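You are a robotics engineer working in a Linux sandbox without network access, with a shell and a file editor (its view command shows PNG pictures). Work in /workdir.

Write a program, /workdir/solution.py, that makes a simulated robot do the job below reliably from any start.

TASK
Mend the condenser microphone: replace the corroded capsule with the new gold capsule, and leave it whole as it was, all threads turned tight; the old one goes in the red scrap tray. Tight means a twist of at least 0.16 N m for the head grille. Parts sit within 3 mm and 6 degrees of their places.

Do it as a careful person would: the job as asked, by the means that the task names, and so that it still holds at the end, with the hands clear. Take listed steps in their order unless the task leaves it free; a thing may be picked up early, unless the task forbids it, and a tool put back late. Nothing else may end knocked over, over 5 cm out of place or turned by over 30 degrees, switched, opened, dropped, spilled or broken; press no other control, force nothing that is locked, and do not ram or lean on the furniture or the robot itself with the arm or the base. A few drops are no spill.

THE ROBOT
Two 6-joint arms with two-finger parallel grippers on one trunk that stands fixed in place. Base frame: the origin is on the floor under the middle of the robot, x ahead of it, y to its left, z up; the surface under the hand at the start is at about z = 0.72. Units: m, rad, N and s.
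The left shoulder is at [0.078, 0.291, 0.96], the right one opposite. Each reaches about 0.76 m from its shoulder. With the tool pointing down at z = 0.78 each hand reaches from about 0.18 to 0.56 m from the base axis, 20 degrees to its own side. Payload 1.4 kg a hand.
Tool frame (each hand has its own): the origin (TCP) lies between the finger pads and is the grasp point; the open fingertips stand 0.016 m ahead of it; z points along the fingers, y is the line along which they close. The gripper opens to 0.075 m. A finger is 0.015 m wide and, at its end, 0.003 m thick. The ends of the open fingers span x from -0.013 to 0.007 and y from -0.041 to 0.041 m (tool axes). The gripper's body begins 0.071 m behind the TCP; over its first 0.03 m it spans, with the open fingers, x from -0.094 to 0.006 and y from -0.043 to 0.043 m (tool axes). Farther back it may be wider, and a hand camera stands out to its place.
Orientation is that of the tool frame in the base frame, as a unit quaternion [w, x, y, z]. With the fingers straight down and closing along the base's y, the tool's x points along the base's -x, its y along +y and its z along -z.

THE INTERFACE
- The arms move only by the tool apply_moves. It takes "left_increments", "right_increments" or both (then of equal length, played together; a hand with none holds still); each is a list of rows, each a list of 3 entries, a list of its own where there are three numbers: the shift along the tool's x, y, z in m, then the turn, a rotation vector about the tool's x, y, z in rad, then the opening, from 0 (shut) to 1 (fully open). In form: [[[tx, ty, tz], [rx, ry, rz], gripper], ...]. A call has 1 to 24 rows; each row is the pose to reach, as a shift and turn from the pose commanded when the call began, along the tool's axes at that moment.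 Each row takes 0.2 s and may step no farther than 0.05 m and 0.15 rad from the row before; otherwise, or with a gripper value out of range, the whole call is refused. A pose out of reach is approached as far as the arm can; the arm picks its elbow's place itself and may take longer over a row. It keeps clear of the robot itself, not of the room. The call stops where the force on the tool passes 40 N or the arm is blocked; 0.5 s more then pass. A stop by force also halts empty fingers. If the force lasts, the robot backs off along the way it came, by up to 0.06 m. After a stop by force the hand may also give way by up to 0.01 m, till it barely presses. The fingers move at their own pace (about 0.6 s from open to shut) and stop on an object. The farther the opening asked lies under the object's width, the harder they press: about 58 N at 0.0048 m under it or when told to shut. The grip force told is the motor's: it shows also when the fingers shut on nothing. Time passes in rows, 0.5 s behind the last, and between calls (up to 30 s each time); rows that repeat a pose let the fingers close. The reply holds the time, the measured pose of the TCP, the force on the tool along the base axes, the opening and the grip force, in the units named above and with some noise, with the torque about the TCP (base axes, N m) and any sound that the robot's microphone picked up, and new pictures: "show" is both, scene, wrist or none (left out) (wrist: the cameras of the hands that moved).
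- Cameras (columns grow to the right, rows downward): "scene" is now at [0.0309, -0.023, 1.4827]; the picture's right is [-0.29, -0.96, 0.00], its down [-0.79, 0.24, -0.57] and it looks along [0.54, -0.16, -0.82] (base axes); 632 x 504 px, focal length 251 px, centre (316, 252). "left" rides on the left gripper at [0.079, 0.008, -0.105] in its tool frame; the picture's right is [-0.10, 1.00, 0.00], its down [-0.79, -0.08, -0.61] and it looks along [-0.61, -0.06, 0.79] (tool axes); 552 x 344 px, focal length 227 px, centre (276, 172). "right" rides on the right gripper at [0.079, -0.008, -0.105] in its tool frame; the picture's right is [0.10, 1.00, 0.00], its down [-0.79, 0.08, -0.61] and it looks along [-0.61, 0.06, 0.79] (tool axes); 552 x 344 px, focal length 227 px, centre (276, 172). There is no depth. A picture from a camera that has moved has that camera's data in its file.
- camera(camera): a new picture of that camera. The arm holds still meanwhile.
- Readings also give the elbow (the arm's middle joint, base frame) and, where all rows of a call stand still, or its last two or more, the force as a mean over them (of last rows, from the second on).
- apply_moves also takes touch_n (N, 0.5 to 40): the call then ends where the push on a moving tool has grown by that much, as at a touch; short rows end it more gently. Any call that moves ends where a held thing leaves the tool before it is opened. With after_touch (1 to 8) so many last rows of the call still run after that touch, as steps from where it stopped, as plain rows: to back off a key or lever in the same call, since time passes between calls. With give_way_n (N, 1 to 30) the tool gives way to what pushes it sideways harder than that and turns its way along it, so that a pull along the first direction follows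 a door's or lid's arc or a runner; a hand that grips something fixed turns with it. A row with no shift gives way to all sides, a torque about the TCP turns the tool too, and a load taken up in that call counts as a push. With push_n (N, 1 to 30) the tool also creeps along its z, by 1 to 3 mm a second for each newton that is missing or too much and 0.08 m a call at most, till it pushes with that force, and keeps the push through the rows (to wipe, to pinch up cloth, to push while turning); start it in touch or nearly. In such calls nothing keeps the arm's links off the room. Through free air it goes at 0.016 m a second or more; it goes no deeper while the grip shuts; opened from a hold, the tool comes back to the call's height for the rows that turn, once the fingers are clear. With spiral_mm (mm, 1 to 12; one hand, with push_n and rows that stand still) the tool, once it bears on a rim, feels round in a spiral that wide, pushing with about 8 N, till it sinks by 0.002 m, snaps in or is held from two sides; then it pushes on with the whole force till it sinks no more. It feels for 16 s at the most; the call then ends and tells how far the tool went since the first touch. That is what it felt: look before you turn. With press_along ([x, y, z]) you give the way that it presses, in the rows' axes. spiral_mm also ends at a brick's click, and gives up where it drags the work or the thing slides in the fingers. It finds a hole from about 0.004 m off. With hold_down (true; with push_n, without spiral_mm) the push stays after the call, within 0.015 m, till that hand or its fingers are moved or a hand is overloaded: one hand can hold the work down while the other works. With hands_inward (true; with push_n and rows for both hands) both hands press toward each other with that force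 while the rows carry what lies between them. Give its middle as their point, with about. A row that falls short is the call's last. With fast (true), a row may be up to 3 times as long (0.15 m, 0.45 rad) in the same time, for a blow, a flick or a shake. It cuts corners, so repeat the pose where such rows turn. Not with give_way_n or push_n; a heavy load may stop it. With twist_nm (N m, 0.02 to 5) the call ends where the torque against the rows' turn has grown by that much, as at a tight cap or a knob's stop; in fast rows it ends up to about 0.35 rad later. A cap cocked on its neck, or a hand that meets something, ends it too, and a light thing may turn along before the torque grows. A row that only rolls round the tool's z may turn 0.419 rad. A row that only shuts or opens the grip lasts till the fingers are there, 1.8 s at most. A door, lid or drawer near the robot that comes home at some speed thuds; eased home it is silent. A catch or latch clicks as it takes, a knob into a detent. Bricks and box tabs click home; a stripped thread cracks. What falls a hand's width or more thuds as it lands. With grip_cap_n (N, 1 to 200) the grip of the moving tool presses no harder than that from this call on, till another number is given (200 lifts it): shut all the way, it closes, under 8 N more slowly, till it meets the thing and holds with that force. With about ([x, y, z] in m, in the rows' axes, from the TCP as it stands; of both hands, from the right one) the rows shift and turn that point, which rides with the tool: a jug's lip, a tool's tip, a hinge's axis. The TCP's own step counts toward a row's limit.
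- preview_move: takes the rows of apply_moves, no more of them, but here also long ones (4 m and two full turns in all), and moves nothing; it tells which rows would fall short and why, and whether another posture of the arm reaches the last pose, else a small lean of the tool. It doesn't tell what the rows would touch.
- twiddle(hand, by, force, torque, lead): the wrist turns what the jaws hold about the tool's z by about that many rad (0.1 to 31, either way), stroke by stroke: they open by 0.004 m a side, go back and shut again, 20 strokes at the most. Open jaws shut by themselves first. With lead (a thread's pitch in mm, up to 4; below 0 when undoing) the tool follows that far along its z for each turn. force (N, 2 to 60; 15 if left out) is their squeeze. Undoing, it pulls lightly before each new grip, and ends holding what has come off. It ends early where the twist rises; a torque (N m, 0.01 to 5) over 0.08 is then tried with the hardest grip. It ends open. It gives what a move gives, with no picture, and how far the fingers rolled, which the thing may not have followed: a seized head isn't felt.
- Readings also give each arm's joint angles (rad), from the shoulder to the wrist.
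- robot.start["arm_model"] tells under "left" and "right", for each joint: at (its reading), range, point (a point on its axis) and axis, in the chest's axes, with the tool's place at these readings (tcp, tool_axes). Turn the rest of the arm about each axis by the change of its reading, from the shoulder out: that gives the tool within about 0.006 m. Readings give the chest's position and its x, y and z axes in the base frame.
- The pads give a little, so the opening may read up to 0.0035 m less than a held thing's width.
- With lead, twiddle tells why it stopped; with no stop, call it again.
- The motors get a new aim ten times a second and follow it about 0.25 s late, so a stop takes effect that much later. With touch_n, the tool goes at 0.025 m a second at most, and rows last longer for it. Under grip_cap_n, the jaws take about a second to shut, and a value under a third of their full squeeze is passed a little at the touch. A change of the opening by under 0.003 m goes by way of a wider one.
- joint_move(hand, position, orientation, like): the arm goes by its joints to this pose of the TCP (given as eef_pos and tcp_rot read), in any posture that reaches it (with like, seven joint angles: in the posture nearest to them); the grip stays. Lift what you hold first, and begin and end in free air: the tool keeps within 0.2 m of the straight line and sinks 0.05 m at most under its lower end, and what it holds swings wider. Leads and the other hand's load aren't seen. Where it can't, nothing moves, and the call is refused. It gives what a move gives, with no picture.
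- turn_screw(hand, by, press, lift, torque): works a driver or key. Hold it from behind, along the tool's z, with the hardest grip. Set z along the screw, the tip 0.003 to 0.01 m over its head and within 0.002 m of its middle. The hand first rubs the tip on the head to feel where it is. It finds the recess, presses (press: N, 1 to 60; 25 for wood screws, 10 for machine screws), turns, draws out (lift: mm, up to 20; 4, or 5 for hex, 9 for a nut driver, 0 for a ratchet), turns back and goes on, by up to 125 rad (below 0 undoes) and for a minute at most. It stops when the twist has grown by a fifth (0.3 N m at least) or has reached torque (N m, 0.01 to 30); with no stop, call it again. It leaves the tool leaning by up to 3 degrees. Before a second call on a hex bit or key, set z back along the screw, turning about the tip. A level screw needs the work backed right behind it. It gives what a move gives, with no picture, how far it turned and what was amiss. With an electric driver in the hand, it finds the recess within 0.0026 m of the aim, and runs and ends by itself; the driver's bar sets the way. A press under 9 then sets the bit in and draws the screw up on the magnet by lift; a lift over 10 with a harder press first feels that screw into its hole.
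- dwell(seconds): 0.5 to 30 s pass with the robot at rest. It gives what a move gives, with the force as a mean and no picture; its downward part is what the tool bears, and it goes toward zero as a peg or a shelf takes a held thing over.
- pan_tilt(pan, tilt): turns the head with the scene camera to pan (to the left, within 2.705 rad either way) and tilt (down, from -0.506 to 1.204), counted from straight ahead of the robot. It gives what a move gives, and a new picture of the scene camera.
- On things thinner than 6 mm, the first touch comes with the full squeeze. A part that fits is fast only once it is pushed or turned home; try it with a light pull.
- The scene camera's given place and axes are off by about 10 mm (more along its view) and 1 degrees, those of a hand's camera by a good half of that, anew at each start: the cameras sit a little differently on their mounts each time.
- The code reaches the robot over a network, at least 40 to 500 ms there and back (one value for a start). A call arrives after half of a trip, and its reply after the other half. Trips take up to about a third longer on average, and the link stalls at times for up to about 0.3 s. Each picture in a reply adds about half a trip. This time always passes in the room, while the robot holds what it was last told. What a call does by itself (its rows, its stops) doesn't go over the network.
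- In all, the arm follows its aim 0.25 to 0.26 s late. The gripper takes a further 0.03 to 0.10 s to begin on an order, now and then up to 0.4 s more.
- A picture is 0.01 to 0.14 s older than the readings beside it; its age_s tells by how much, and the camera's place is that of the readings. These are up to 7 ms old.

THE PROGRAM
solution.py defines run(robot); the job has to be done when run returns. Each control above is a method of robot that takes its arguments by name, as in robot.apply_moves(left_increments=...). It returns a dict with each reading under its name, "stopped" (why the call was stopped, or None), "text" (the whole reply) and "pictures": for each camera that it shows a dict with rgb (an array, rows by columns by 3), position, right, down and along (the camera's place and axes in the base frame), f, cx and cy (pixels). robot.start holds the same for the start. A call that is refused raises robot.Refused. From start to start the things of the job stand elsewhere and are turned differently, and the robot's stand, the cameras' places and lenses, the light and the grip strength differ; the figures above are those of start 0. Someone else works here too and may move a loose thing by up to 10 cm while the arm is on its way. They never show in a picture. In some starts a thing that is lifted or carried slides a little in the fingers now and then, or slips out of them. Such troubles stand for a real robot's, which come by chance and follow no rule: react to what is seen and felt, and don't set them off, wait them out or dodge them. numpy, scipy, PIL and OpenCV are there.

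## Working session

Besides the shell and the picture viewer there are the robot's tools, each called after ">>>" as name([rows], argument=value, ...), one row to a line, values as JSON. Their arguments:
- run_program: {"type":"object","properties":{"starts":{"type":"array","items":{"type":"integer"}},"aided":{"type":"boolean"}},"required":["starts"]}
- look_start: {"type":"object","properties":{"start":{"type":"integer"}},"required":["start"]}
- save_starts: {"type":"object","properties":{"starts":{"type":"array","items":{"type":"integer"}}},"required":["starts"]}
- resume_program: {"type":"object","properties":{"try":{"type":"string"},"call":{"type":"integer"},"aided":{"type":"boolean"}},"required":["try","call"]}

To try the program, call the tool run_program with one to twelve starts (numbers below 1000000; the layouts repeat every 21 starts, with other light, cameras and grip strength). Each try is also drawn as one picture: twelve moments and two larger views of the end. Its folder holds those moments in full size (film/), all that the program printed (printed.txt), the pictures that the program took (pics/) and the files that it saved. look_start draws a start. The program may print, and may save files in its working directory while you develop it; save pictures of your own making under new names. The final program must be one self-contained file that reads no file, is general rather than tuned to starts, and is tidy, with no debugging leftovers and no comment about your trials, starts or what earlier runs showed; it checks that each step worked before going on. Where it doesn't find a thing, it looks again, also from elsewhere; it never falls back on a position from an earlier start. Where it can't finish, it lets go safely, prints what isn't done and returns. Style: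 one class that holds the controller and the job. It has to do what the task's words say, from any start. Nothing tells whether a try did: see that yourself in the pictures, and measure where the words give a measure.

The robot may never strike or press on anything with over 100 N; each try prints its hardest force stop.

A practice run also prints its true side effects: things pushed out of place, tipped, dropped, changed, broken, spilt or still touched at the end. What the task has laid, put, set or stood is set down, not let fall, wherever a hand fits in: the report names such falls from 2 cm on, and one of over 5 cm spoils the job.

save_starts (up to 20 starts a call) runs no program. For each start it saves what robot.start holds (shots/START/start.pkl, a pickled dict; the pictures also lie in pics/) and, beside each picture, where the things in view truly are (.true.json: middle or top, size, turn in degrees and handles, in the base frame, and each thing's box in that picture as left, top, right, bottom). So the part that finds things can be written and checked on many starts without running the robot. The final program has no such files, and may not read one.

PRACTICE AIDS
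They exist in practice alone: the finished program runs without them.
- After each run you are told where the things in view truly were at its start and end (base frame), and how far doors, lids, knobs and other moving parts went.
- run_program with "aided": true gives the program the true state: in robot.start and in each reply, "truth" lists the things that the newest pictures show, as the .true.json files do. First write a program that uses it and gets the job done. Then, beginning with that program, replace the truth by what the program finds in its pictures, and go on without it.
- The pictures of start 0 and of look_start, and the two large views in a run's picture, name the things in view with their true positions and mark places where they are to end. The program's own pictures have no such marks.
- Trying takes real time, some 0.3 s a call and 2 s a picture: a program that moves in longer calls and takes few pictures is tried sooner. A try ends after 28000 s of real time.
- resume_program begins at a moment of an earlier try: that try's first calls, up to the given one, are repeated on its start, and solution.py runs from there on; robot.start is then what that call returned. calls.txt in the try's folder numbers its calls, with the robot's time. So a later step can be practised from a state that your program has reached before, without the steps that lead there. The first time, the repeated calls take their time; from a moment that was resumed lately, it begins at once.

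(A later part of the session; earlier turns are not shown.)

```bash
cd /workdir; cat sol/50_find.py sol/60_plan.py
```

```text
    # ------------------------------------------------------------------ finding things

    def others(self, *these):
        return [thing for thing in self.things
                if thing.p is not None and thing.on not in ("hand", "lost") and all(thing is not one for one in these)]

    def riders(self, thing):
        return [other for other in self.others() if thing is self.mic and other.on in ("mic", "thread")]

    @staticmethod
    def stain(name, colour):
        """How well colours (relative to the table's) fit the name, from 0 to 1."""
        r, g, b = np.moveaxis(colour, -1, 0)
        yellow, red, light = (r - b) / (r + b + 0.2), (r - g) / (r + g + 0.2), (r + g + b) / 3
        if name == "gold":
            return ramp(yellow, 0.27, 0.42) * ramp(red, 0.28, 0.2)
        if name == "red":
            return ramp(red, 0.18, 0.28)
        if name == "dark":
            return ramp(light, 0.7, 0.5) * ramp(np.abs(yellow), 0.25, 0.15) * ramp(red, 0.2, 0.1)
        return ramp(light, 0.45, 0.6) * ramp(np.abs(yellow), 0.14, 0.08)

    def stain_map(self, name, views, height, others):
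        """The stain on the level plane at this height over the table, and how many views show each cell."""
        total, count = np.zeros(GRID.shape[:2]), np.zeros(GRID.shape[:2])
        for view in views:
            clear = (view.off_hand > 3).astype(np.uint8)
            for thing in others + view.load:
                skin = thing.p + thing.shape.skin @ thing.R.T
                if ((skin - view.p) @ view.R[:, 2]).min() > 0.02:
                    cv2.fillConvexPoly(clear, cv2.convexHull(self.project(view, skin).astype(np.int32)), 0)
            pixels = self.project(view, GRID + UP * (self.level + height))
            seen = self.sample(cv2.erode(clear, np.ones((5, 5), np.uint8)), pixels) > 0
            total += seen * self.stain(name, self.sample(view.colour, pixels))
            count += seen
        return total / np.maximum(count, 1), count

    def shows(self, view, spot, margin=8):
        pixel = self.project(view, spot)
        inside = np.all((pixel > margin) & (pixel < 2 * view.centre - margin))
        return inside and self.sample(view.off_hand, pixel[None])[0] > margin / 2

    def snap_to(self, guess, views, others, reach):
        """Slide a guess over the table onto its edges; returns the score."""
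        step = max(1.6 * min(np.linalg.norm(view.p - guess.p) / view.f for view in views), reach / 14)
        marks = np.arange(-reach, reach + step, step)
        shift, score = self.slide(guess, views, lattice(marks, marks, [0.0]), others)
        guess.p = guess.p + shift
        return score

    def search(self, thing, views, near=None):
        """The best match of a loose thing on the table, in any way that it can rest; None if it is not there."""
        others, guesses = self.others(thing, *self.riders(thing)), []
        shape = self.make_shape(WHOLE) if thing is self.mic and self.grille.on == "thread" else thing.shape
        wanted = self.table if near is None else np.linalg.norm(GRID - near * [1, 1, 0], axis=2) < 0.16
        for height, tilt, headings in thing.rests:
            share, count = self.stain_map(thing.stain, views, height + thing.heart, others)
            size = np.median(np.linalg.norm(shape.skin[:, :2], axis=1)) / CELL / 2
            score = ndimage.gaussian_filter(share * count / (count + 0.15 * len(views)), size) * wanted
            peaks = np.argwhere((score == ndimage.maximum_filter(score, 9)) & (score > max(0.15, 0.5 * score.max())))
            for peak in sorted(map(tuple, peaks), key=lambda peak: -score[peak])[:4]:
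                spot = GRID[peak] + UP * (self.level + height)
                close = sorted((view for view in views if self.shows(view, spot)),
                               key=lambda view: np.linalg.norm(view.p - spot))[:5]
                for yaw in np.arange(headings if close else 0) * np.pi / 8:
                    guess = Record(shape=shape, p=spot, R=turn(UP * yaw) @ turn(tilt), views=close)
                    guess.score = self.snap_to(guess, close, others, 4 * size * CELL)
                    guesses.append(guess)
        guesses.sort(key=lambda guess: -guess.score)
        fits = [self.fit(guess, guess.views, [0.01, 0.01, 0.001, 0.01, 0.01, 0.3], others) for guess in guesses[:6]]
        for fit in fits:
            pixels = [self.project(view, fit.p + UP * thing.heart + lattice(*[[-0.002, 0.002]] * 3)) for view in fit.views]
            stain = max(self.stain(thing.stain, self.sample(view.colour, spots)).max() for view, spots in zip(fit.views, pixels))
            fit.score = fit.support * (0.5 + 0.5 * stain)
        best = max(fits, key=lambda fit: fit.score, default=None)
        return best if best and best.score > 0.5 else None

    def search_tray(self, views):
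        """Update the tray's place from as much of it as the views show; False if that is too little."""
        share, count = self.stain_map("red", views, TRAY[2] / 2, self.others())
        evidence = ((2 * share - 1) * (count > 0)).astype(np.float32)
        marks, best = np.arange(-24, 25) * CELL, Record(score=0.25)
        drift = 0 if self.tray.p is None else 0.3 * np.linalg.norm(GRID - self.tray.p * [1, 1, 0], axis=2)
        for yaw in np.arange(24) * np.pi / 24:
            local = np.abs(lattice(marks, marks, [0.0]) @ turn(UP * yaw))
            inside = np.all(local < TRAY / 2 + 0.004, axis=1).reshape(len(marks), -1).astype(np.float32)
            score = cv2.GaussianBlur(cv2.filter2D(evidence, -1, inside / inside.sum()), (0, 0), 1.5) - drift
            if score.max() > best.score:
                best = Record(score=score.max(), p=GRID.reshape(-1, 3)[score.argmax()] + UP * self.level, R=turn(UP * yaw))
        if best.score > 0.25:
            self.tray.p, self.tray.R = best.p, best.R
        return best.score > 0.25

    def read_badge(self, view):
        """The heading of the microphone's front badge, if this view shows the whole of it."""
        angles = bearing(view.p - self.mic.p) + np.radians(np.arange(-70, 71))
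        outward = np.c_[np.cos(angles), np.sin(angles), 0 * angles]
        heights = np.array([0.049, 0.057, 0.0585, 0.069, 0.0705, 0.078])
        pixels = self.project(view, self.mic.p + (0.026 * outward[:, None] + heights[:, None] * UP) @ self.mic.R.T)
        light = self.sample(view.colour[..., 0], pixels)
        shade = light[:, 1:-1].mean(1) / (light[:, [0, -1]].mean(1) + 0.02)
        steps = np.gradient(ndimage.gaussian_filter1d(shade, 2))
        first = (steps[58:] - steps[:-58]).argmax()
        if self.sample(view.off_hand, pixels[first:first + 59]).min() < 3 or shade[first + 5:first + 54].mean() > 0.7:
            return None
        return angles[first + 29] if min(steps[first + 58], -steps[first]) > 0.015 else None

    def note_facing(self, views):
        angles = [angle for angle in map(self.read_badge, views) if angle is not None]
        if angles:
            self.facing = bearing(np.median([heading(angle) for angle in angles], axis=0))

    def map_table(self, arm, views):
        """Note the table's extent and all that stands on it besides the things of the job."""
        share, count = self.stain_map("plain", views, 0.005, self.others())
        labels, _ = ndimage.label((share > 0.6) & (count > 0))
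        plain = labels == np.bincount(labels.ravel())[1:].argmax() + 1
        extent = np.zeros(plain.shape, np.uint8)
        cv2.fillConvexPoly(extent, cv2.convexHull(np.argwhere(plain)[:, ::-1].astype(np.int32)), 1)
        self.table = extent > 0
        low = GRID[ndimage.binary_erosion(self.table, iterations=2) & (share < 0.35) & (count > 1)] + UP * (self.level + 0.018)
        tall = arm.landmarks[np.all((arm.landmarks > (0.3, -0.5, self.level + 0.03)) & (arm.landmarks < (0.9, 0.6, 1.05)), axis=1)]
        tall = np.unique(np.round(tall / 0.01), axis=0) * 0.01
        tall = tall[cKDTree(tall).query(tall, 5)[0][:, -1] < 0.03] if len(tall) > 5 else tall
        tall = tall[np.linalg.norm((tall - self.mic.p)[:, :2], axis=1) > 0.06]
        margins = lattice([-0.015], [-0.04, 0, 0.04], [-0.03, 0.02])
        self.clutter = np.vstack([low, (tall[:, None] + margins).reshape(-1, 3)])
        for thing, radius in ((self.mic, 0.066), (self.gold, 0.026), (self.tray, 0.11)):
            if thing.p is not None:
                self.clutter = self.clutter[np.linalg.norm((self.clutter - thing.p)[:, :2], axis=1) > radius]

    # ------------------------------------------------------------------ keeping track

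    def look(self, arm):
        view = self.develop(self.view_of(arm.side, self.play(arm, [arm.command], show="wrist")))
        if arm.load:
            self.gauge_hold(arm, view)
        return view

    @staticmethod
    def held(arm, p, R):
        """The hand's load with the tool at this pose."""
        return Record(shape=arm.load.shape, p=p + R @ arm.hold.p, R=R @ arm.hold.R)

    def gauge_hold(self, arm, view):
        """Measure how the load lies in the fingers: as it was grasped, unless it has plainly slid."""
        def in_tool(fit):
            return Record(p=(fit.p - view.tool_p) @ view.tool_R, R=view.tool_R.T @ fit.R, support=fit.support)

        marks, others, arm.hold = np.arange(-0.012, 0.0125, 0.001), self.others(), arm.grasped
        shifts, slack = lattice(marks, [0.0], marks) @ view.tool_R.T, [0.004, 0.0007, 0.004, *arm.load.play]
        fits = [self.fit(self.held(arm, view.tool_p, view.tool_R), [view], slack, others, view.tool_R)]
        for pitch in (0.0, -0.07, 0.07, -0.15, 0.15, -0.3, 0.3):
            guess = self.held(arm, view.tool_p, view.tool_R)
            guess.R = turn(view.tool_R[:, 1] * pitch) @ guess.R
            guess.p = guess.p + self.slide(guess, [view], shifts, others)[0]
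            fits.append(self.fit(guess, [view], np.multiply(slack, [1, 1, 1, 1, 2, 1]), others, view.tool_R))
        best = max(fits, key=lambda fit: fit.support + 0.08 * (fit is fits[0]))
        if best.support > FAIR_FIT:
            arm.hold = in_tool(best)
            arm.grasped = arm.grasped if best is fits[0] and arm.load is self.grille else arm.hold
        arm.hold.support = best.support
        view.load = [self.held(arm, view.tool_p, view.tool_R)]

    def put(self, thing, fit, on="table"):
        """Note a thing's new pose; what sits on it goes along."""
        for rider in self.riders(thing):
            rider.p = rider.p + (fit.p - thing.p) + (fit.R - thing.R) @ UP * rider.seat
        thing.p, thing.R, thing.on = fit.p, fit.R, on

    def track(self, thing, view):
        """Refit a thing that should be on the table at its known place; False if it is not."""
        guess, others = Record(**vars(thing)), self.others(thing)
        guess.R, tilt = (np.eye(3), 0.018) if thing is self.mic else (guess.R, 0.008)
        slack = [0.005, 0.005, 0.003, tilt, tilt, 0.2]
        fits = [self.fit(guess, [view], slack, others)]
        self.snap_to(guess, [view], others, 0.012)
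        best = max(fits + [self.fit(guess, [view], slack, others)], key=lambda fit: fit.support)
        if best.support < FAIR_FIT:
            return False
        self.put(thing, best)
        if thing is self.mic:
            self.note_facing([view])
        return True

    def track_rider(self, thing, view):
        """Refit a thing that should sit on the microphone; False if it does not."""
        if thing is not self.grille:
            seats = [(UP * thing.seat, turn(UP * yaw)) for yaw in (bearing(thing.R[:, 0]), *np.arange(8) * np.pi / 8)]
        else:
            seats = [(UP * height, np.eye(3)) for height in (GRILLE_SEAT, thing.seat)]
        if thing is self.grille and thing.on != "thread":
            seats += [(UP * thing.seat + 0.009 * heading(yaw), turn(0.2 * cross(UP, heading(yaw)))) for yaw in np.arange(8) * np.pi / 4]
        fits = [self.fit(Record(shape=thing.shape, p=self.mic.p + self.mic.R @ p, R=self.mic.R @ R), [view],
                         [0.0005 + p[0] ** 2 * 30, 0.0005 + p[1] ** 2 * 30, 0.003, 0.02, 0.02, 0.3], self.others(thing)) for p, R in seats]
        best = max(fits, key=lambda fit: fit.support + 0.03 * (fit is fits[0]))
        if best.support > FAIR_FIT:
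            self.put(thing, best, thing.on if thing.on == "thread" else "mic")
        return best.support > FAIR_FIT

    def confirm(self, arm, thing):
        """Look at a thing and refit it; a setback if it is no longer where it was."""
        view = self.look(arm)
        base = self.mic if thing.on in ("mic", "thread") else thing
        if not self.track(base, view):
            fit = self.search(base, [view], near=base.p)
            if fit and fit.score > 0.65:
                self.put(base, fit)
            else:
                base.on = "lost"
            raise self.Setback(f"the {base.name} is not where it was")
        if base is not thing and not self.track_rider(thing, view):
            thing.on = "lost"
            raise self.Setback(f"the {thing.name} is not on the microphone")
        return view

    def lookouts(self):
        """Look over the table from more and more places, with a loaded hand or else with both in turn."""
        for arm in [self.carrier()] if self.carrier() else self.arms.values():
            self.take_over(arm)
            views = []
            for batch in LOOKOUTS:
                for index in batch:
                    self.go(arm, self.survey_joints(arm, *SURVEY[index]), FULL_OPEN)
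                    views.append(self.look(arm))
                yield views

    def lies_in_tray(self, views):
        share, count = self.stain_map("dark", views, 0.012, self.others(self.old))
        inside = np.all(np.abs((GRID - self.tray.p) @ self.tray.R)[..., :2] < TRAY[:2] / 2 - 0.012, axis=2)
        return (share * (count > 0))[inside].sum() * CELL ** 2 > 2e-4

    def find_tray(self):
        if not any(self.search_tray(views) for views in self.lookouts()):
            raise self.Trouble("the scrap tray cannot be found")

    def find(self, thing):
        """Look for a thing whose place is no longer known."""
        for views in self.lookouts():
            if thing is self.old and self.search_tray(views) and self.lies_in_tray(views):
                thing.on, thing.p, thing.home = "tray", None, True
                return
            fit = self.search(thing, views)
            if fit and fit.score > (0.6 if len(views) < 9 else 0.5):
                self.put(thing, fit)
                return self.note_facing(views if thing is self.mic else [])
            if thing is not self.mic and any(self.track(self.mic, view) and self.track_rider(thing, view) for view in views):
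                return
        raise self.Setback(f"the {thing.name} cannot be found")

    # ------------------------------------------------------------------ planning

    def hand_points(self, arm, q, opening):
        """Spheres (middles and radii) that cover the hand, its camera and the forearm."""
        p, R, _, places = self.chain(arm, q + arm.offsets)
        finger = FINGER_WIRES + [0, opening / 2, 0]
        hand = np.vstack([finger, finger * [1, -1, 1], PALM_WIRES, np.linspace((0.02, 0, -0.12), arm.camera_at, 3)])
        links = np.vstack([places[3:], np.linspace(places[2], places[3], 5)])
        radii = np.r_[np.zeros(2 * len(finger)), np.full(len(PALM_WIRES), 0.006), 0.02, 0.02, 0.028, np.full(8, 0.045)]
        return np.vstack([p + hand @ R.T, links]) + arm.shift, radii

    def obstacles(self, arm, ignored=None):
        clouds = [self.clutter] + [thing.p + thing.shape.skin @ thing.R.T for thing in self.things
                                   if thing.p is not None and thing.on != "hand" and thing is not ignored]
        if self.facing is not None:
            clouds.append(self.mic.p + KNOB @ turn(UP * self.facing).T)
        if self.tray.p is not None:
            corners = np.array([(1, 1, 2), (1, -1, 2), (-1, -1, 2), (-1, 1, 2), (1, 1, 2)]) * TRAY / 2
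            clouds += [self.tray.p + np.linspace(a, b, 20) @ self.tray.R.T for a, b in zip(corners, corners[1:])]
        clouds += [self.hand_points(other, self.park_joints(other), FULL_OPEN)[0] for other in self.arms.values() if other is not arm]
        return cKDTree(np.vstack(clouds))

    def clearance(self, arm, q, opening, obstacles, loaded=False):
        """The least gaps of the hand (and its load) to the obstacles and to the table."""
        points, radii = self.hand_points(arm, q, opening)
        if loaded:
            load = self.held(arm, *self.pose(arm, q))
            points = np.vstack([points, load.p + load.shape.skin @ load.R.T])
            radii = np.r_[radii, np.zeros(len(load.shape.skin))]
        stand = np.max([points[:, 0] - 0.18, np.abs(points[:, 1]) - 0.45, points[:, 2] - 0.875], axis=0)
        gaps = np.minimum(obstacles.query(points, distance_upper_bound=0.08)[0], stand) - radii
        return min(gaps.min(), 0.035), (points[:, 2] - radii).min() - self.level

    def go(self, arm, goal, opening=None):
        """Travel to these joint readings by a route that keeps clear of everything."""
        obstacles, loaded = self.obstacles(arm), arm.load is not None
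        width = arm.load.width if loaded else FULL_OPEN

        def room(q):
            return min(self.clearance(arm, q, width, obstacles, loaded))

        if room(self.joints(arm)) < 0.01:
            self.lift(arm, 0.07)
        start = self.joints(arm)
        hub = self.survey_joints(arm, *SURVEY[0])
        routes = [[goal]] + [[start - SHOULDER * a, goal - SHOULDER * b, goal] for a, b in
                             ((0, 0.12), (0.12, 0), (0.12, 0.12), (0.25, 0.25), (0.4, 0.4))]
        routes += [[start - SHOULDER * a, hub, goal - SHOULDER * a, goal] for a in (0, 0.15, 0.3)]
        enough, best = min(0.028, room(start) - 0.003, room(goal) - 0.003), (-1.0, None)
        for route in routes:
            gap = min(room(q) for a, b in zip([start] + route, route)
                      for q in np.linspace(a, b, 2 + int(np.abs(b - a).max() / 0.06)))
            best = max(best, (gap, route), key=lambda pair: pair[0])
            if gap > enough:
                break
        if best[0] < min(enough, 0.005):
            raise self.Trouble(f"no free way for the {arm.side} arm")
        grip = None if loaded or opening is None else opening / FULL_OPEN
        self.travel(arm, np.array(best[1]) + arm.droop, 0.028 if loaded else 0.035, grip=grip)

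    def park_joints(self, arm):
        return self.survey_joints(arm, *SURVEY[-1])

    def carrier(self):
        return next((arm for arm in self.arms.values() if arm.load), None)

    def take_over(self, arm):
        """Make this the working arm: the other one parks, and this one is calibrated if need be."""
        for other in self.arms.values():
            if other is not arm and np.abs(other.command - self.park_joints(other)).max() > 0.1:
                self.go(other, self.park_joints(other))
        if not arm.calibrated:
            views = self.calibrate(arm)
            guess = self.search(self.mic, views, near=self.mic.p) or self.mic
            arm.shift = self.mic.p - self.fit(guess, views, [0.02] * 3 + [0.005] * 3, self.others(self.mic)).p
            arm.shift = np.clip(arm.shift, -0.045, 0.045)

    @staticmethod
    def tool_pose(p, R, hold):
        """The tool's pose that puts a thing, held like this, at p and R."""
        return p - R @ hold.R.T @ hold.p, R @ hold.R.T

    def awkwardness(self, arm, p, R):
        """A quick measure of how far a tool pose is from the arm's easy postures."""
        out = unit((p - arm.points[0]) * [1, 1, 0])
        side = cross(UP, out)
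        lean, swing = np.arctan2(R[:, 2] @ out, -R[2, 2]), np.arcsin(np.clip(R[:, 2] @ side, -1, 1))
        roll = np.arctan2(R[:, 0] @ side, R[:, 1] @ side)
        wrist = np.linalg.norm(p + R @ [-0.044, 0, -0.166] - arm.points[0] - 0.04 * UP)
        camera = (p + R @ arm.camera_at)[2] - self.level
        if abs(roll) > 2.15 or not -1.1 < lean < 1.7 or wrist > 0.62 or camera < 0.03:
            return np.inf
        return 0.2 * roll ** 2 + swing ** 2 + 0.6 * (lean - 0.35) ** 2

    def stance(self, arm, p, R, opening, obstacles):
        """The joint readings for a tool pose and the risk of working there; None if it cannot be taken."""
        q = self.solve(arm, p, R, margin=0.08)
        if q is None:
            return None
        gap, height = self.clearance(arm, q, opening, obstacles)
        if gap < 0.004 or height < 0.001:
            return None
        margin = np.minimum(q - arm.limits[:, 0], arm.limits[:, 1] - q).min()
        risk = 2 * ramp(gap, 0.02, 0.004) + 0.5 * ramp(height, 0.008, 0.001) + ramp(margin, 0.25, 0.08) + 2.5 * ramp(q[2], 0.8, 0.3)
        return Record(q=q, cost=risk + self.awkwardness(arm, p, R))

    def holds(self, thing):
        """The ways to hold a thing across its round outside: its pose in the tool's axes, and a cost."""
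        if thing is self.grille:
            ways = [(spin, 0.0, lean, (-0.008, 0, depth), 30 * (depth + 0.008))
                    for spin in np.arange(16) * np.pi / 8 for lean in np.arange(-0.3, 2.8, 0.2) for depth in (-0.008, 0.004)]
            ways += [(spin, 0.0, 0.0, ROLL_AXIS, 0.3) for spin in np.arange(16) * np.pi / 8]
        else:
            ways = [(spin, tip, lean, (-0.002, 0, depth), 1.2 * abs(tip) + 150 * (depth - 0.004))
                    for spin in (np.pi / 2, -np.pi / 2) for tip in np.arange(-0.6, 0.7, 0.2)
                    for lean in np.arange(-0.4, 1.9, 0.15) for depth in (0.004, 0.011)]
        return [Record(p=np.array(spot), R=(turn([0, tip, 0]) @ tool_axes(spin, lean)).T,
                       cost=cost + 0.5 * abs(lean - 0.35) + 1.5 * ramp(lean, 0.6, 1.4) + self.doubt * self.random.random())
                for spin, tip, lean, spot, cost in ways]

    def best_goal(self, arm, thing, hold, goals, obstacles, limit=np.inf):
        """The cheapest of the poses offered by goals() at which the thing can be let go from this hold."""
        options, best = [], None
        for cost, p, R in goals(arm, thing, hold):
            tool = self.tool_pose(p, R, hold)
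            options.append((cost + self.awkwardness(arm, *tool), cost, tool, p, R))
        for estimate, cost, tool, p, R in sorted(options, key=lambda option: option[0]):
            if estimate >= limit:
                break
            stance = self.stance(arm, *tool, min(thing.opening, thing.width + 0.016), obstacles)
            if stance and stance.cost + cost < limit:
                limit = stance.cost + cost
                best = Record(q=stance.q, p=p, R=R, cost=limit)
        return best

    def plan(self, arm, thing, goals, pose=None):
        """The best hold by which the arm can take the thing (from this pose, if given) to a goal, or None."""
        pose, obstacles = pose or thing, self.obstacles(arm, thing)
        options = [(hold.cost + self.awkwardness(arm, *self.tool_pose(pose.p, pose.R, hold)), hold) for hold in self.holds(thing)]
        best, limit = None, 12.0
        for estimate, hold in sorted(options, key=lambda option: option[0]):
            if estimate >= limit:
                break
            stance = self.stance(arm, *self.tool_pose(pose.p, pose.R, hold), thing.opening, obstacles)
            goal = stance and self.best_goal(arm, thing, hold, goals, obstacles, limit - stance.cost - hold.cost)
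            if goal and all(self.clearance(arm, q, thing.opening, obstacles)[0] > 0.003
                            for q in self.way_out(arm, stance.q, 0.06, spacing=0.03)):
                limit = goal.cost + stance.cost + hold.cost
                best = Record(arm=arm, hold=hold, cost=limit)
        return best

    def free_spots(self, thing, middle, count):
        """Bare places of the table near middle, each with a cost, that leave room round the other things."""
        spots = GRID[::5, ::5][ndimage.binary_erosion(self.table, iterations=15)[::5, ::5]] + UP * self.level
        points = self.obstacles(self.left, thing).data
        room = cKDTree(points[points[:, 2] < self.level + 0.1, :2]).query(spots[:, :2])[0]
        cost = 4 * np.linalg.norm((spots - middle)[:, :2], axis=1) + 2 * ramp(room, 0.11, 0.05)
        if self.gold.on == "table" and thing is not self.gold:
            cost += 2 * ramp(np.linalg.norm((spots - self.gold.p)[:, :2], axis=1), 0.22, 0.08)
        cost[room < 0.05], chosen = np.inf, []
        while len(chosen) < count and np.isfinite(cost.min()):
            chosen.append((cost.min(), spots[cost.argmin()]))
            cost[np.linalg.norm(spots - chosen[-1][1], axis=1) < 0.06] = np.inf
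        return chosen

    def rest_poses(self, thing, middle, count):
        return [(cost + 2 * kind, spot + UP * height, turn(UP * yaw) @ turn(tilt))
                for cost, spot in self.free_spots(thing, middle, count)
                for kind, (height, tilt, _) in enumerate(thing.rests[:2]) for yaw in np.arange(16) * np.pi / 8]

    def plan_halfway(self, thing, goals):
        """A first move onto a bare place of the table, from which one of the arms can go on to a goal."""
        for first in self.arms.values():
            for second in self.arms.values():
                middle = np.array([0.38, 0.45 * (first.points[0, 1] + second.points[0, 1]), 0])
                poses = sorted(self.rest_poses(thing, middle, 3)[::2], key=lambda pose: pose[0])
                for pose in poses:
                    def there(*_, pose=pose):
                        return [pose]
                    plan = self.plan(first, thing, there)
                    if plan and self.plan(second, thing, goals, Record(p=pose[1], R=pose[2])):
                        return plan, there
        raise self.Trouble(f"no way to bring the {thing.name} to its place")

    def aside(self, arm, thing, _):
        return self.rest_poses(thing, np.array([0.38, 0.5 * arm.points[0, 1], 0]), 8)

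    def in_tray(self, arm, thing, hold):
        """Poses that lay a capsule down in the tray, the more tipped over the better."""
        out, poses = unit((self.tray.p - arm.points[0]) * [1, 1, 0]), []
        for nearer, swing, lean in lattice([0.0, 0.012, 0.024], [0.0, -0.7, 0.7], [-0.2, 0.0, 0.25, 0.5, 0.7]):
            R = tool_axes(bearing(out) + swing, lean) @ hold.R
            spot = self.tray.p - nearer * out + UP * (0.004 - (thing.shape.skin @ R[2]).min())
            poses.append((2500 * nearer ** 2 + 0.4 * ramp(R[2, 2], 0.6, 0.9) + 3 * ramp(R[2, 2], 0.9, 0.97), spot, R))
        return poses

    def in_socket(self, _, thing, hold):
        """The capsule seated with either face to the front; failing that at any turn, to be taken anew from there."""
        hidden = 3 * ramp(hold.R[0, 2], 0.0, 0.3)
        return [(hidden + 4 * (step % 8 > 0), self.mic.p + self.mic.R[:, 2] * thing.seat,
                 self.mic.R @ turn(UP * (self.facing + (step + 4) * np.pi / 8))) for step in range(0, 16, 8 if thing.on == "mic" else 1)]

    def on_boss(self, arm, thing, hold):
        """The grille on the start of its thread, if it is held so that the wrist's roll turns it."""
        if arm is not self.left or np.any(np.abs(hold.p - ROLL_AXIS) > (0.004, 0.004, 0.007)) or hold.R[2, 2] > -0.9985:
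            return []
        return [(0.0, self.mic.p + self.mic.R[:, 2] * thing.seat, self.mic.R @ turn(UP * yaw)) for yaw in np.arange(32) * np.pi / 16]
```

```bash
cd /workdir; cat dev/devkit.py dev/job.py dev/mk.sh dev/res.py tmp/sh.sh tmp/v1.py tmp/ed.py; for s in 15 47 21 32 48 40 35 41; do echo == $s; grep -E "ADVANCE|!!" runs/028_start$s/dev.txt | cut -c1-200; done
```

```text
import pickle, time, traceback
np.set_printoptions(precision=4,suppress=True,linewidth=220)
TN={'microphone':('microphone body',0.0565),'grille':('head grille',0.0),'corroded capsule':('corroded capsule',-0.0075),'gold capsule':('gold capsule',-0.0075)}
class Dev(MicrophoneMender):
    def __init__(s,robot,resume=None,out=None):
        resume=resume or globals().get('RESUME')
        s._base=resume['call'] if resume else 0; s._log=[['start',{},robot.start]]; s._out=out or open('dev.txt','w'); s._snaps={}; s._depth=0; s._t0=time.process_time()
        s._resumed=bool(resume)
        if resume:
            s.__dict__.update(pickle.loads(resume['state'])); s.robot=robot; s.state=robot.start
        else: super().__init__(robot)
    def n(s): return s._base+len(s._log)-1
    def snap(s): s._snaps.setdefault(s.n(),pickle.dumps({k:v for k,v in s.__dict__.items() if k not in ('robot','state') and not k.startswith('_')}))
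    def say(s,*a): print(f'[{s.n()} t={s.state["time"]:.0f}]'+' '*s._depth,*a,file=s._out); s._out.flush()
    def call(s,name,**k):
        if s.state['time']>globals().get('CAP',1000) or s.__dict__.get('_setbacks',0)>globals().get('MAXSET',4): raise RuntimeError('dev cap')
        r=super().call(name,**k)
        s._log.append([name,k,r])
        x=[l for l in r['text'].split('\n') if not l.startswith(('left_','right_','chest','head pan','time')) and l.strip() and 'picture' not in l.lower() and 'joints allow' not in l]
        if x: s.say('>',name,' | '.join(x)[:300])
        return r
    def rep(s,arm,tag=''):
        h=arm.side; r=s.state; p,R=s.pose(arm)
        s.say(tag,'p',p,'z',R[:,2].round(3),'dq',((arm.command-s.joints(arm))*1000).round().astype(int),'roll',round(s.joints(arm)[5],3),'F',r[h+'_contact_force'],'w',r[h+'_width'])
    def truth(s,name,fresh=False):
        for _,_,r in reversed(s._log):
            for t in r.get('truth',[]) or []:
                if t['name']==name and 'centre' in t: return t
            if fresh and r.get('pictures'): return None
    def vs(s,name,p,R):
        tn,h=TN[name]; t=s.truth(tn,True)
        if not t: return 'notruth'
        return f"T{t['centre']} y{t['yaw']} t{t['tilt']} d{((p+R[:,2]*h-t['centre'])*1000).round(1)} yaw{np.degrees(bearing(R[:,0])):.0f} tilt{np.degrees(np.arccos(np.clip(R[2,2],-1,1))):.1f}"
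    def save(s):
        s.snap(); pickle.dump(dict(base=s._base,log=s._log,snaps=s._snaps),open('log.pkl','wb'))
    def survey(s):
        if s._resumed: return
        super().survey(); s.say('SURVEY',s.level,'mic',s.vs('microphone',s.mic.p,s.mic.R),'gold',s.gold.p,'tray',s.tray.p,'cpu',round(time.process_time()-s._t0))
    def advance(s):
        s.snap(); s.say('== ADVANCE',[(t.name[:4],t.on,t.home) for t in s.things],'cpu',round(time.process_time()-s._t0))
        try: super().advance()
        except s.Trouble as e: s.say('!!',type(e).__name__,e); s._setbacks=s.__dict__.get('_setbacks',0)+1; raise
    def fit(s,*a,**k):
        f=super().fit(*a,**k); s.__dict__.setdefault('_fits',[]).append(f.support); return f
    def sup(s): 
        x=np.round(s.__dict__.get('_fits',[]),2); s._fits=[]; return f'sup {x.max():.2f}' if len(x) else 'sup -'
    def track(s,thing,view):
        s.sup(); b=thing.p; r=super().track(thing,view); s.say('track',thing.name,r,s.sup(),'moved',((thing.p-b)*1000).round(1),s.vs(thing.name,thing.p,thing.R)); return r
    def track_rider(s,thing,view):
        s.sup(); r=super().track_rider(thing,view); s.say('rider',thing.name,r,s.sup(),'rel',((thing.p-s.mic.p)@s.mic.R*1000).round(1),s.vs(thing.name,thing.p,thing.R)); return r
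    def gauge_hold(s,arm,view):
        s.sup(); super().gauge_hold(arm,view); l=view.load[0]; s.say('hold',arm.load.name,s.sup(),(arm.hold.p*1000).round(1),'up',arm.hold.R[:,2].round(3),s.vs(arm.load.name,l.p,l.R))
    def search(s,thing,views,near=None):
        r=super().search(thing,views,near); s.say('search',thing.name,len(views),r and (round(r.score,2),r.p,s.vs(thing.name,r.p,r.R))); return r
    def read_badge(s,view):
        r=super().read_badge(view); r is not None and s.say('badge yaw',round(np.degrees(wrap(r+np.pi/2)),1)); return r
    def plan(s,arm,thing,goals,pose=None):
        t=time.process_time(); r=super().plan(arm,thing,goals,pose)
        if pose is None and goals.__name__!='there': s.say('plan',arm.side,thing.name,goals.__name__,r and (round(r.cost,2),r.hold.p,r.hold.R[:,2].round(2)),f'{time.process_time()-t:.1f}s')
        return r
def _trace(name,after):
    f=getattr(MicrophoneMender,name,None)
    if f is None: return
    def g(s,*a,**k):
        d=[x.side if hasattr(x,'side') else x.name if hasattr(x,'name') else round(x,4) if isinstance(x,float) else x if isinstance(x,(int,str)) else '' for x in a]
        if not after and name!='take_over': s.say(name,*d)
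        s._depth+=1
        try: r=f(s,*a,**k)
        finally: s._depth-=1
        arm=a[0] if a and hasattr(a[0],'side') else None
        if after and arm:
            x=''
            if name in('feel_round','trim','lower','wiggle','press','line_up') and arm.load and s.mic.p is not None and np.linalg.norm(s.off_axis(arm)[:2])<0.02: x=f'foot {(s.off_axis(arm)*1000).round(1)}'
            if name=='trim': x+=f' miss {(s.entry_miss(arm,a[1])*1000).round(2)}'
            if name=='settle': x=f'miss {((s.pose(arm,a[1])[0]-s.pose(arm)[0])*1000).round(1)}'
            s.rep(arm,f"{name} {' '.join(map(str,d[1:]))} {x} {'' if r is None or isinstance(r,dict) else r}")
        elif after: s.say(name,*d,'->',r)
        return r
    setattr(Dev,name,g)
for _n in 'draw_near pick set_down scrap plug_in put_on unscrew screw_down straddle find take_over land enter stand_clear plan_halfway approach_mic retreat find_tray'.split(): _trace(_n,False)
for _n in 'feel_round go come_down lift settle grasp lower press wiggle trim screw swing comes_free tighten let_go search_tray lies_in_tray'.split(): _trace(_n,True)
def run(robot):
    s=Dev(robot)
    try: experiment(s)
    except Exception:
        s.say(traceback.format_exc()); print('EXC',traceback.format_exc()[-600:])
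    finally: s.say('END cpu',round(time.process_time()-s._t0)); s.save()
def experiment(s):
    s.mend()
#!/bin/bash
cd /workdir; cat sol/*.py dev/devkit.py "$@" > solution.py; python -c "import ast;ast.parse(open('solution.py').read())"
# usage: res.py RUN CALL  -> tmp/resume.py
import sys,pickle
run,n=sys.argv[1],int(sys.argv[2])
D=pickle.load(open(f'{run}/log.pkl','rb')); print(sorted(D['snaps']))
open('tmp/resume.py','w').write(f"\nRESUME=dict(call={n},state={D['snaps'][n]!r})\n")
#!/bin/bash
# sh.sh RUN FROM TO [exclude]
awk -v a=$2 -v b=$3 '{n=substr($1,2)+0} n>=a && n<=b' /workdir/runs/$1/dev.txt | grep -vE "${4:-badge}" | sed 's/  */ /g' | cut -c1-${W:-215}
import sys,pickle,numpy as np,cv2
run=sys.argv[1]; D=pickle.load(open(f'{run}/log.pkl','rb')); ims=[]
box=[int(x) for x in sys.argv[2].split(',')]
for n in map(int,sys.argv[3:]):
    r=D['log'][n-D['base']][2]
    for k,p in r['pictures'].items():
        if k=='scene': continue
        im=np.asarray(p['rgb'])[box[1]:box[3],box[0]:box[2]]
        im=cv2.resize(im,None,fx=box[4],fy=box[4],interpolation=cv2.INTER_CUBIC); im=np.clip(im*1.4,0,255).astype(np.uint8); cv2.putText(im,str(n),(5,20),0,0.7,(255,255,0),2); ims.append(im)
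    print(n,[(t['name'],t['centre'],t['tilt'],t['yaw']) for t in r.get('truth',[]) if 'centre' in t and any(w in t['name'] for w in('gold','grille','body','corro'))])
cv2.imwrite('tmp/a.png',np.hstack(ims)[...,::-1])
import re
def sub(f,a,b,count=1):
    p='/workdir/sol/'+f; s=open(p).read()
    assert a in s,(f,a)
    assert count!=1 or s.count(a)==1,(f,a,s.count(a))
    open(p,'w').write(s.replace(a,b))
def method(f,name,new):
    """replace a whole method (new may hold several methods or be empty)"""
    p='/workdir/sol/'+f; s=open(p).read()
    m=re.search(r'(    @staticmethod\n)?    def '+name+r'\(.*?(?=\n    def |\n    @staticmethod|\n    # ------|\Z)',s,re.S)
    assert m,(f,name)
    new=new.strip('\n')
    s=s[:m.start()]+(new+'\n' if new else '')+s[m.end()+(0 if new else 1):]
    open(p,'w').write(s)
== 15
[14 t=41] == ADVANCE [('micr', 'table', False), ('gril', 'thread', False), ('corr', 'mic', False), ('gold', 'table', False)] cpu 14
[29 t=94] !! Setback the microphone is not where it was
[29 t=94] == ADVANCE [('micr', 'table', False), ('gril', 'thread', False), ('corr', 'mic', False), ('gold', 'table', False)] cpu 16
[41 t=120] !! Setback the microphone is not where it was
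[41 t=120] == ADVANCE [('micr', 'table', False), ('gril', 'thread', False), ('corr', 'mic', False), ('gold', 'table', False)] cpu 17
[53 t=146] !! Setback the microphone is not where it was
[53 t=146] == ADVANCE [('micr', 'table', False), ('gril', 'thread', False), ('corr', 'mic', False), ('gold', 'table', False)] cpu 18
[65 t=172] !! Setback the microphone is not where it was
[65 t=172] == ADVANCE [('micr', 'table', False), ('gril', 'thread', False), ('corr', 'mic', False), ('gold', 'table', False)] cpu 20
[77 t=198] !! Setback the microphone is not where it was
[77 t=198] == ADVANCE [('micr', 'table', False), ('gril', 'thread', False), ('corr', 'mic', False), ('gold', 'table', False)] cpu 21
== 47
[14 t=43] == ADVANCE [('micr', 'table', False), ('gril', 'thread', False), ('corr', 'mic', False), ('gold', 'table', False)] cpu 11
[29 t=97] !! Setback the microphone is not where it was
[29 t=97] == ADVANCE [('micr', 'table', False), ('gril', 'thread', False), ('corr', 'mic', False), ('gold', 'table', False)] cpu 13
[33 t=104] !! Setback the grille is not on the microphone
[35 t=109] == ADVANCE [('micr', 'table', False), ('gril', 'lost', False), ('corr', 'mic', False), ('gold', 'table', False)] cpu 13
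[41 t=122] == ADVANCE [('micr', 'table', False), ('gril', 'mic', False), ('corr', 'mic', False), ('gold', 'table', False)] cpu 16
[53 t=161] !! Setback the left arm was stopped: stopped in row 9 (left hand): the arm was blocked; the commanded pose is now the measured one
[55 t=166] == ADVANCE [('micr', 'table', False), ('gril', 'hand', False), ('corr', 'mic', False), ('gold', 'table', False)] cpu 20
[57 t=171] !! Setback the left arm was stopped: stopped in row 5 (left hand): the force on the tool passed its limit at 40 N (the readings are from after the stop); the commanded pose is now the measu
[59 t=177] == ADVANCE [('micr', 'table', False), ('gril', 'hand', False), ('corr', 'mic', False), ('gold', 'table', False)] cpu 20
[61 t=181] !! Setback the left arm was stopped: stopped in row 7 (left hand): the force on the tool passed its limit at 43 N (the readings are from after the stop); the commanded pose is now the measu
== 21
[14 t=41] == ADVANCE [('micr', 'table', False), ('gril', 'thread', False), ('corr', 'mic', False), ('gold', 'table', False)] cpu 11
[54 t=152] == ADVANCE [('micr', 'table', False), ('gril', 'hand', False), ('corr', 'mic', False), ('gold', 'table', False)] cpu 13
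[62 t=168] == ADVANCE [('micr', 'table', False), ('gril', 'table', False), ('corr', 'mic', False), ('gold', 'table', False)] cpu 14
[96 t=267] == ADVANCE [('micr', 'table', False), ('gril', 'table', False), ('corr', 'tray', True), ('gold', 'table', False)] cpu 32
[118 t=315] == ADVANCE [('micr', 'table', False), ('gril', 'table', False), ('corr', 'tray', True), ('gold', 'mic', np.True_)] cpu 34
[121 t=322] !! Setback the grille is not where it was
[123 t=329] == ADVANCE [('micr', 'table', False), ('gril', 'lost', False), ('corr', 'tray', True), ('gold', 'mic', np.True_)] cpu 36
[135 t=359] == ADVANCE [('micr', 'table', False), ('gril', 'mic', False), ('corr', 'tray', True), ('gold', 'mic', np.True_)] cpu 48
[137 t=370] !! Setback the grille is not on the microphone
[137 t=370] == ADVANCE [('micr', 'table', False), ('gril', 'lost', False), ('corr', 'tray', True), ('gold', 'mic', np.True_)] cpu 49
[162 t=440] == ADVANCE [('micr', 'table', False), ('gril', 'table', False), ('corr', 'tray', True), ('gold', 'mic', np.True_)] cpu 68
[162 t=440] !! Trouble no way to bring the grille to its place
== 32
[14 t=47] == ADVANCE [('micr', 'table', False), ('gril', 'thread', False), ('corr', 'mic', False), ('gold', 'table', False)] cpu 12
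[66 t=203] == ADVANCE [('micr', 'table', False), ('gril', 'hand', False), ('corr', 'mic', False), ('gold', 'table', False)] cpu 14
[74 t=222] == ADVANCE [('micr', 'table', False), ('gril', 'table', False), ('corr', 'mic', False), ('gold', 'table', False)] cpu 15
[93 t=292] !! Setback the corroded capsule is out of reach
[95 t=298] == ADVANCE [('micr', 'table', False), ('gril', 'table', False), ('corr', 'mic', False), ('gold', 'table', False)] cpu 25
[97 t=306] !! Setback the corroded capsule is out of reach
[99 t=310] == ADVANCE [('micr', 'table', False), ('gril', 'table', False), ('corr', 'mic', False), ('gold', 'table', False)] cpu 31
[114 t=362] !! Setback the corroded capsule cannot be put down as it is held
[116 t=367] == ADVANCE [('micr', 'table', False), ('gril', 'table', False), ('corr', 'hand', False), ('gold', 'table', False)] cpu 37
[124 t=384] == ADVANCE [('micr', 'table', False), ('gril', 'table', False), ('corr', 'table', False), ('gold', 'table', False)] cpu 38
[144 t=450] !! Setback the scrap tray is not where it was
[144 t=450] == ADVANCE [('micr', 'table', False), ('gril', 'table', False), ('corr', 'hand', False), ('gold', 'table', False)] cpu 45
[154 t=470] == ADVANCE [('micr', 'table', False), ('gril', 'table', False), ('corr', 'tray', True), ('gold', 'table', False)] cpu 46
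[182 t=559] == ADVANCE [('micr', 'table', False), ('gril', 'table', False), ('corr', 'tray', True), ('gold', 'mic', np.True_)] cpu 49
[216 t=662] == ADVANCE [('micr', 'table', False), ('gril', 'thread', False), ('corr', 'tray', True), ('gold', 'mic', np.True_)] cpu 51
== 48
[14 t=44] == ADVANCE [('micr', 'table', False), ('gril', 'thread', False), ('corr', 'mic', False), ('gold', 'table', False)] cpu 11
[54 t=165] == ADVANCE [('micr', 'table', False), ('gril', 'hand', False), ('corr', 'mic', False), ('gold', 'table', False)] cpu 13
[62 t=184] == ADVANCE [('micr', 'table', False), ('gril', 'table', False), ('corr', 'mic', False), ('gold', 'table', False)] cpu 14
[83 t=256] !! Setback the corroded capsule is out of reach
[85 t=262] == ADVANCE [('micr', 'table', False), ('gril', 'table', False), ('corr', 'mic', False), ('gold', 'table', False)] cpu 25
[107 t=318] == ADVANCE [('micr', 'table', False), ('gril', 'table', False), ('corr', 'tray', True), ('gold', 'table', False)] cpu 31
[134 t=391] == ADVANCE [('micr', 'table', False), ('gril', 'table', False), ('corr', 'tray', True), ('gold', 'mic', np.True_)] cpu 35
[160 t=452] == ADVANCE [('micr', 'table', False), ('gril', 'thread', False), ('corr', 'tray', True), ('gold', 'mic', np.True_)] cpu 38
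== 40
[14 t=43] == ADVANCE [('micr', 'table', False), ('gril', 'thread', False), ('corr', 'mic', False), ('gold', 'table', False)] cpu 14
[69 t=203] == ADVANCE [('micr', 'table', False), ('gril', 'hand', False), ('corr', 'mic', False), ('gold', 'table', False)] cpu 17
[77 t=220] == ADVANCE [('micr', 'table', False), ('gril', 'table', False), ('corr', 'mic', False), ('gold', 'table', False)] cpu 18
[96 t=261] == ADVANCE [('micr', 'table', False), ('gril', 'table', False), ('corr', 'tray', True), ('gold', 'table', False)] cpu 21
[123 t=333] == ADVANCE [('micr', 'table', False), ('gril', 'table', False), ('corr', 'tray', True), ('gold', 'mic', np.True_)] cpu 23
[125 t=338] !! Setback the grille is not where it was
[127 t=345] == ADVANCE [('micr', 'table', False), ('gril', 'lost', False), ('corr', 'tray', True), ('gold', 'mic', np.True_)] cpu 25
[139 t=374] == ADVANCE [('micr', 'table', False), ('gril', 'mic', False), ('corr', 'tray', True), ('gold', 'mic', np.True_)] cpu 30
[141 t=385] !! Setback the grille is not on the microphone
[141 t=385] == ADVANCE [('micr', 'table', False), ('gril', 'lost', False), ('corr', 'tray', True), ('gold', 'mic', np.True_)] cpu 33
[179 t=500] == ADVANCE [('micr', 'table', False), ('gril', 'table', False), ('corr', 'tray', True), ('gold', 'mic', np.True_)] cpu 52
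[208 t=576] == ADVANCE [('micr', 'table', False), ('gril', 'thread', False), ('corr', 'tray', True), ('gold', 'mic', np.True_)] cpu 55
== 35
[14 t=41] == ADVANCE [('micr', 'table', False), ('gril', 'thread', False), ('corr', 'mic', False), ('gold', 'table', False)] cpu 13
[63 t=174] == ADVANCE [('micr', 'table', False), ('gril', 'hand', False), ('corr', 'mic', False), ('gold', 'table', False)] cpu 15
[71 t=191] == ADVANCE [('micr', 'table', False), ('gril', 'table', False), ('corr', 'mic', False), ('gold', 'table', False)] cpu 16
[90 t=230] == ADVANCE [('micr', 'table', False), ('gril', 'table', False), ('corr', 'tray', True), ('gold', 'table', False)] cpu 19
[117 t=300] == ADVANCE [('micr', 'table', False), ('gril', 'table', False), ('corr', 'tray', True), ('gold', 'mic', np.False_)] cpu 23
[139 t=354] == ADVANCE [('micr', 'table', False), ('gril', 'table', False), ('corr', 'tray', True), ('gold', 'mic', np.True_)] cpu 26
[168 t=420] == ADVANCE [('micr', 'table', False), ('gril', 'thread', False), ('corr', 'tray', True), ('gold', 'mic', np.True_)] cpu 30
== 41
[14 t=41] == ADVANCE [('micr', 'table', False), ('gril', 'thread', False), ('corr', 'mic', False), ('gold', 'table', False)] cpu 10
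[54 t=150] == ADVANCE [('micr', 'table', False), ('gril', 'hand', False), ('corr', 'mic', False), ('gold', 'table', False)] cpu 11
[62 t=165] == ADVANCE [('micr', 'table', False), ('gril', 'table', False), ('corr', 'mic', False), ('gold', 'table', False)] cpu 12
[83 t=210] == ADVANCE [('micr', 'table', False), ('gril', 'table', False), ('corr', 'tray', True), ('gold', 'table', False)] cpu 16
[105 t=259] == ADVANCE [('micr', 'table', False), ('gril', 'table', False), ('corr', 'tray', True), ('gold', 'mic', np.True_)] cpu 18
[136 t=336] == ADVANCE [('micr', 'table', False), ('gril', 'thread', False), ('corr', 'tray', True), ('gold', 'mic', np.True_)] cpu 21
```

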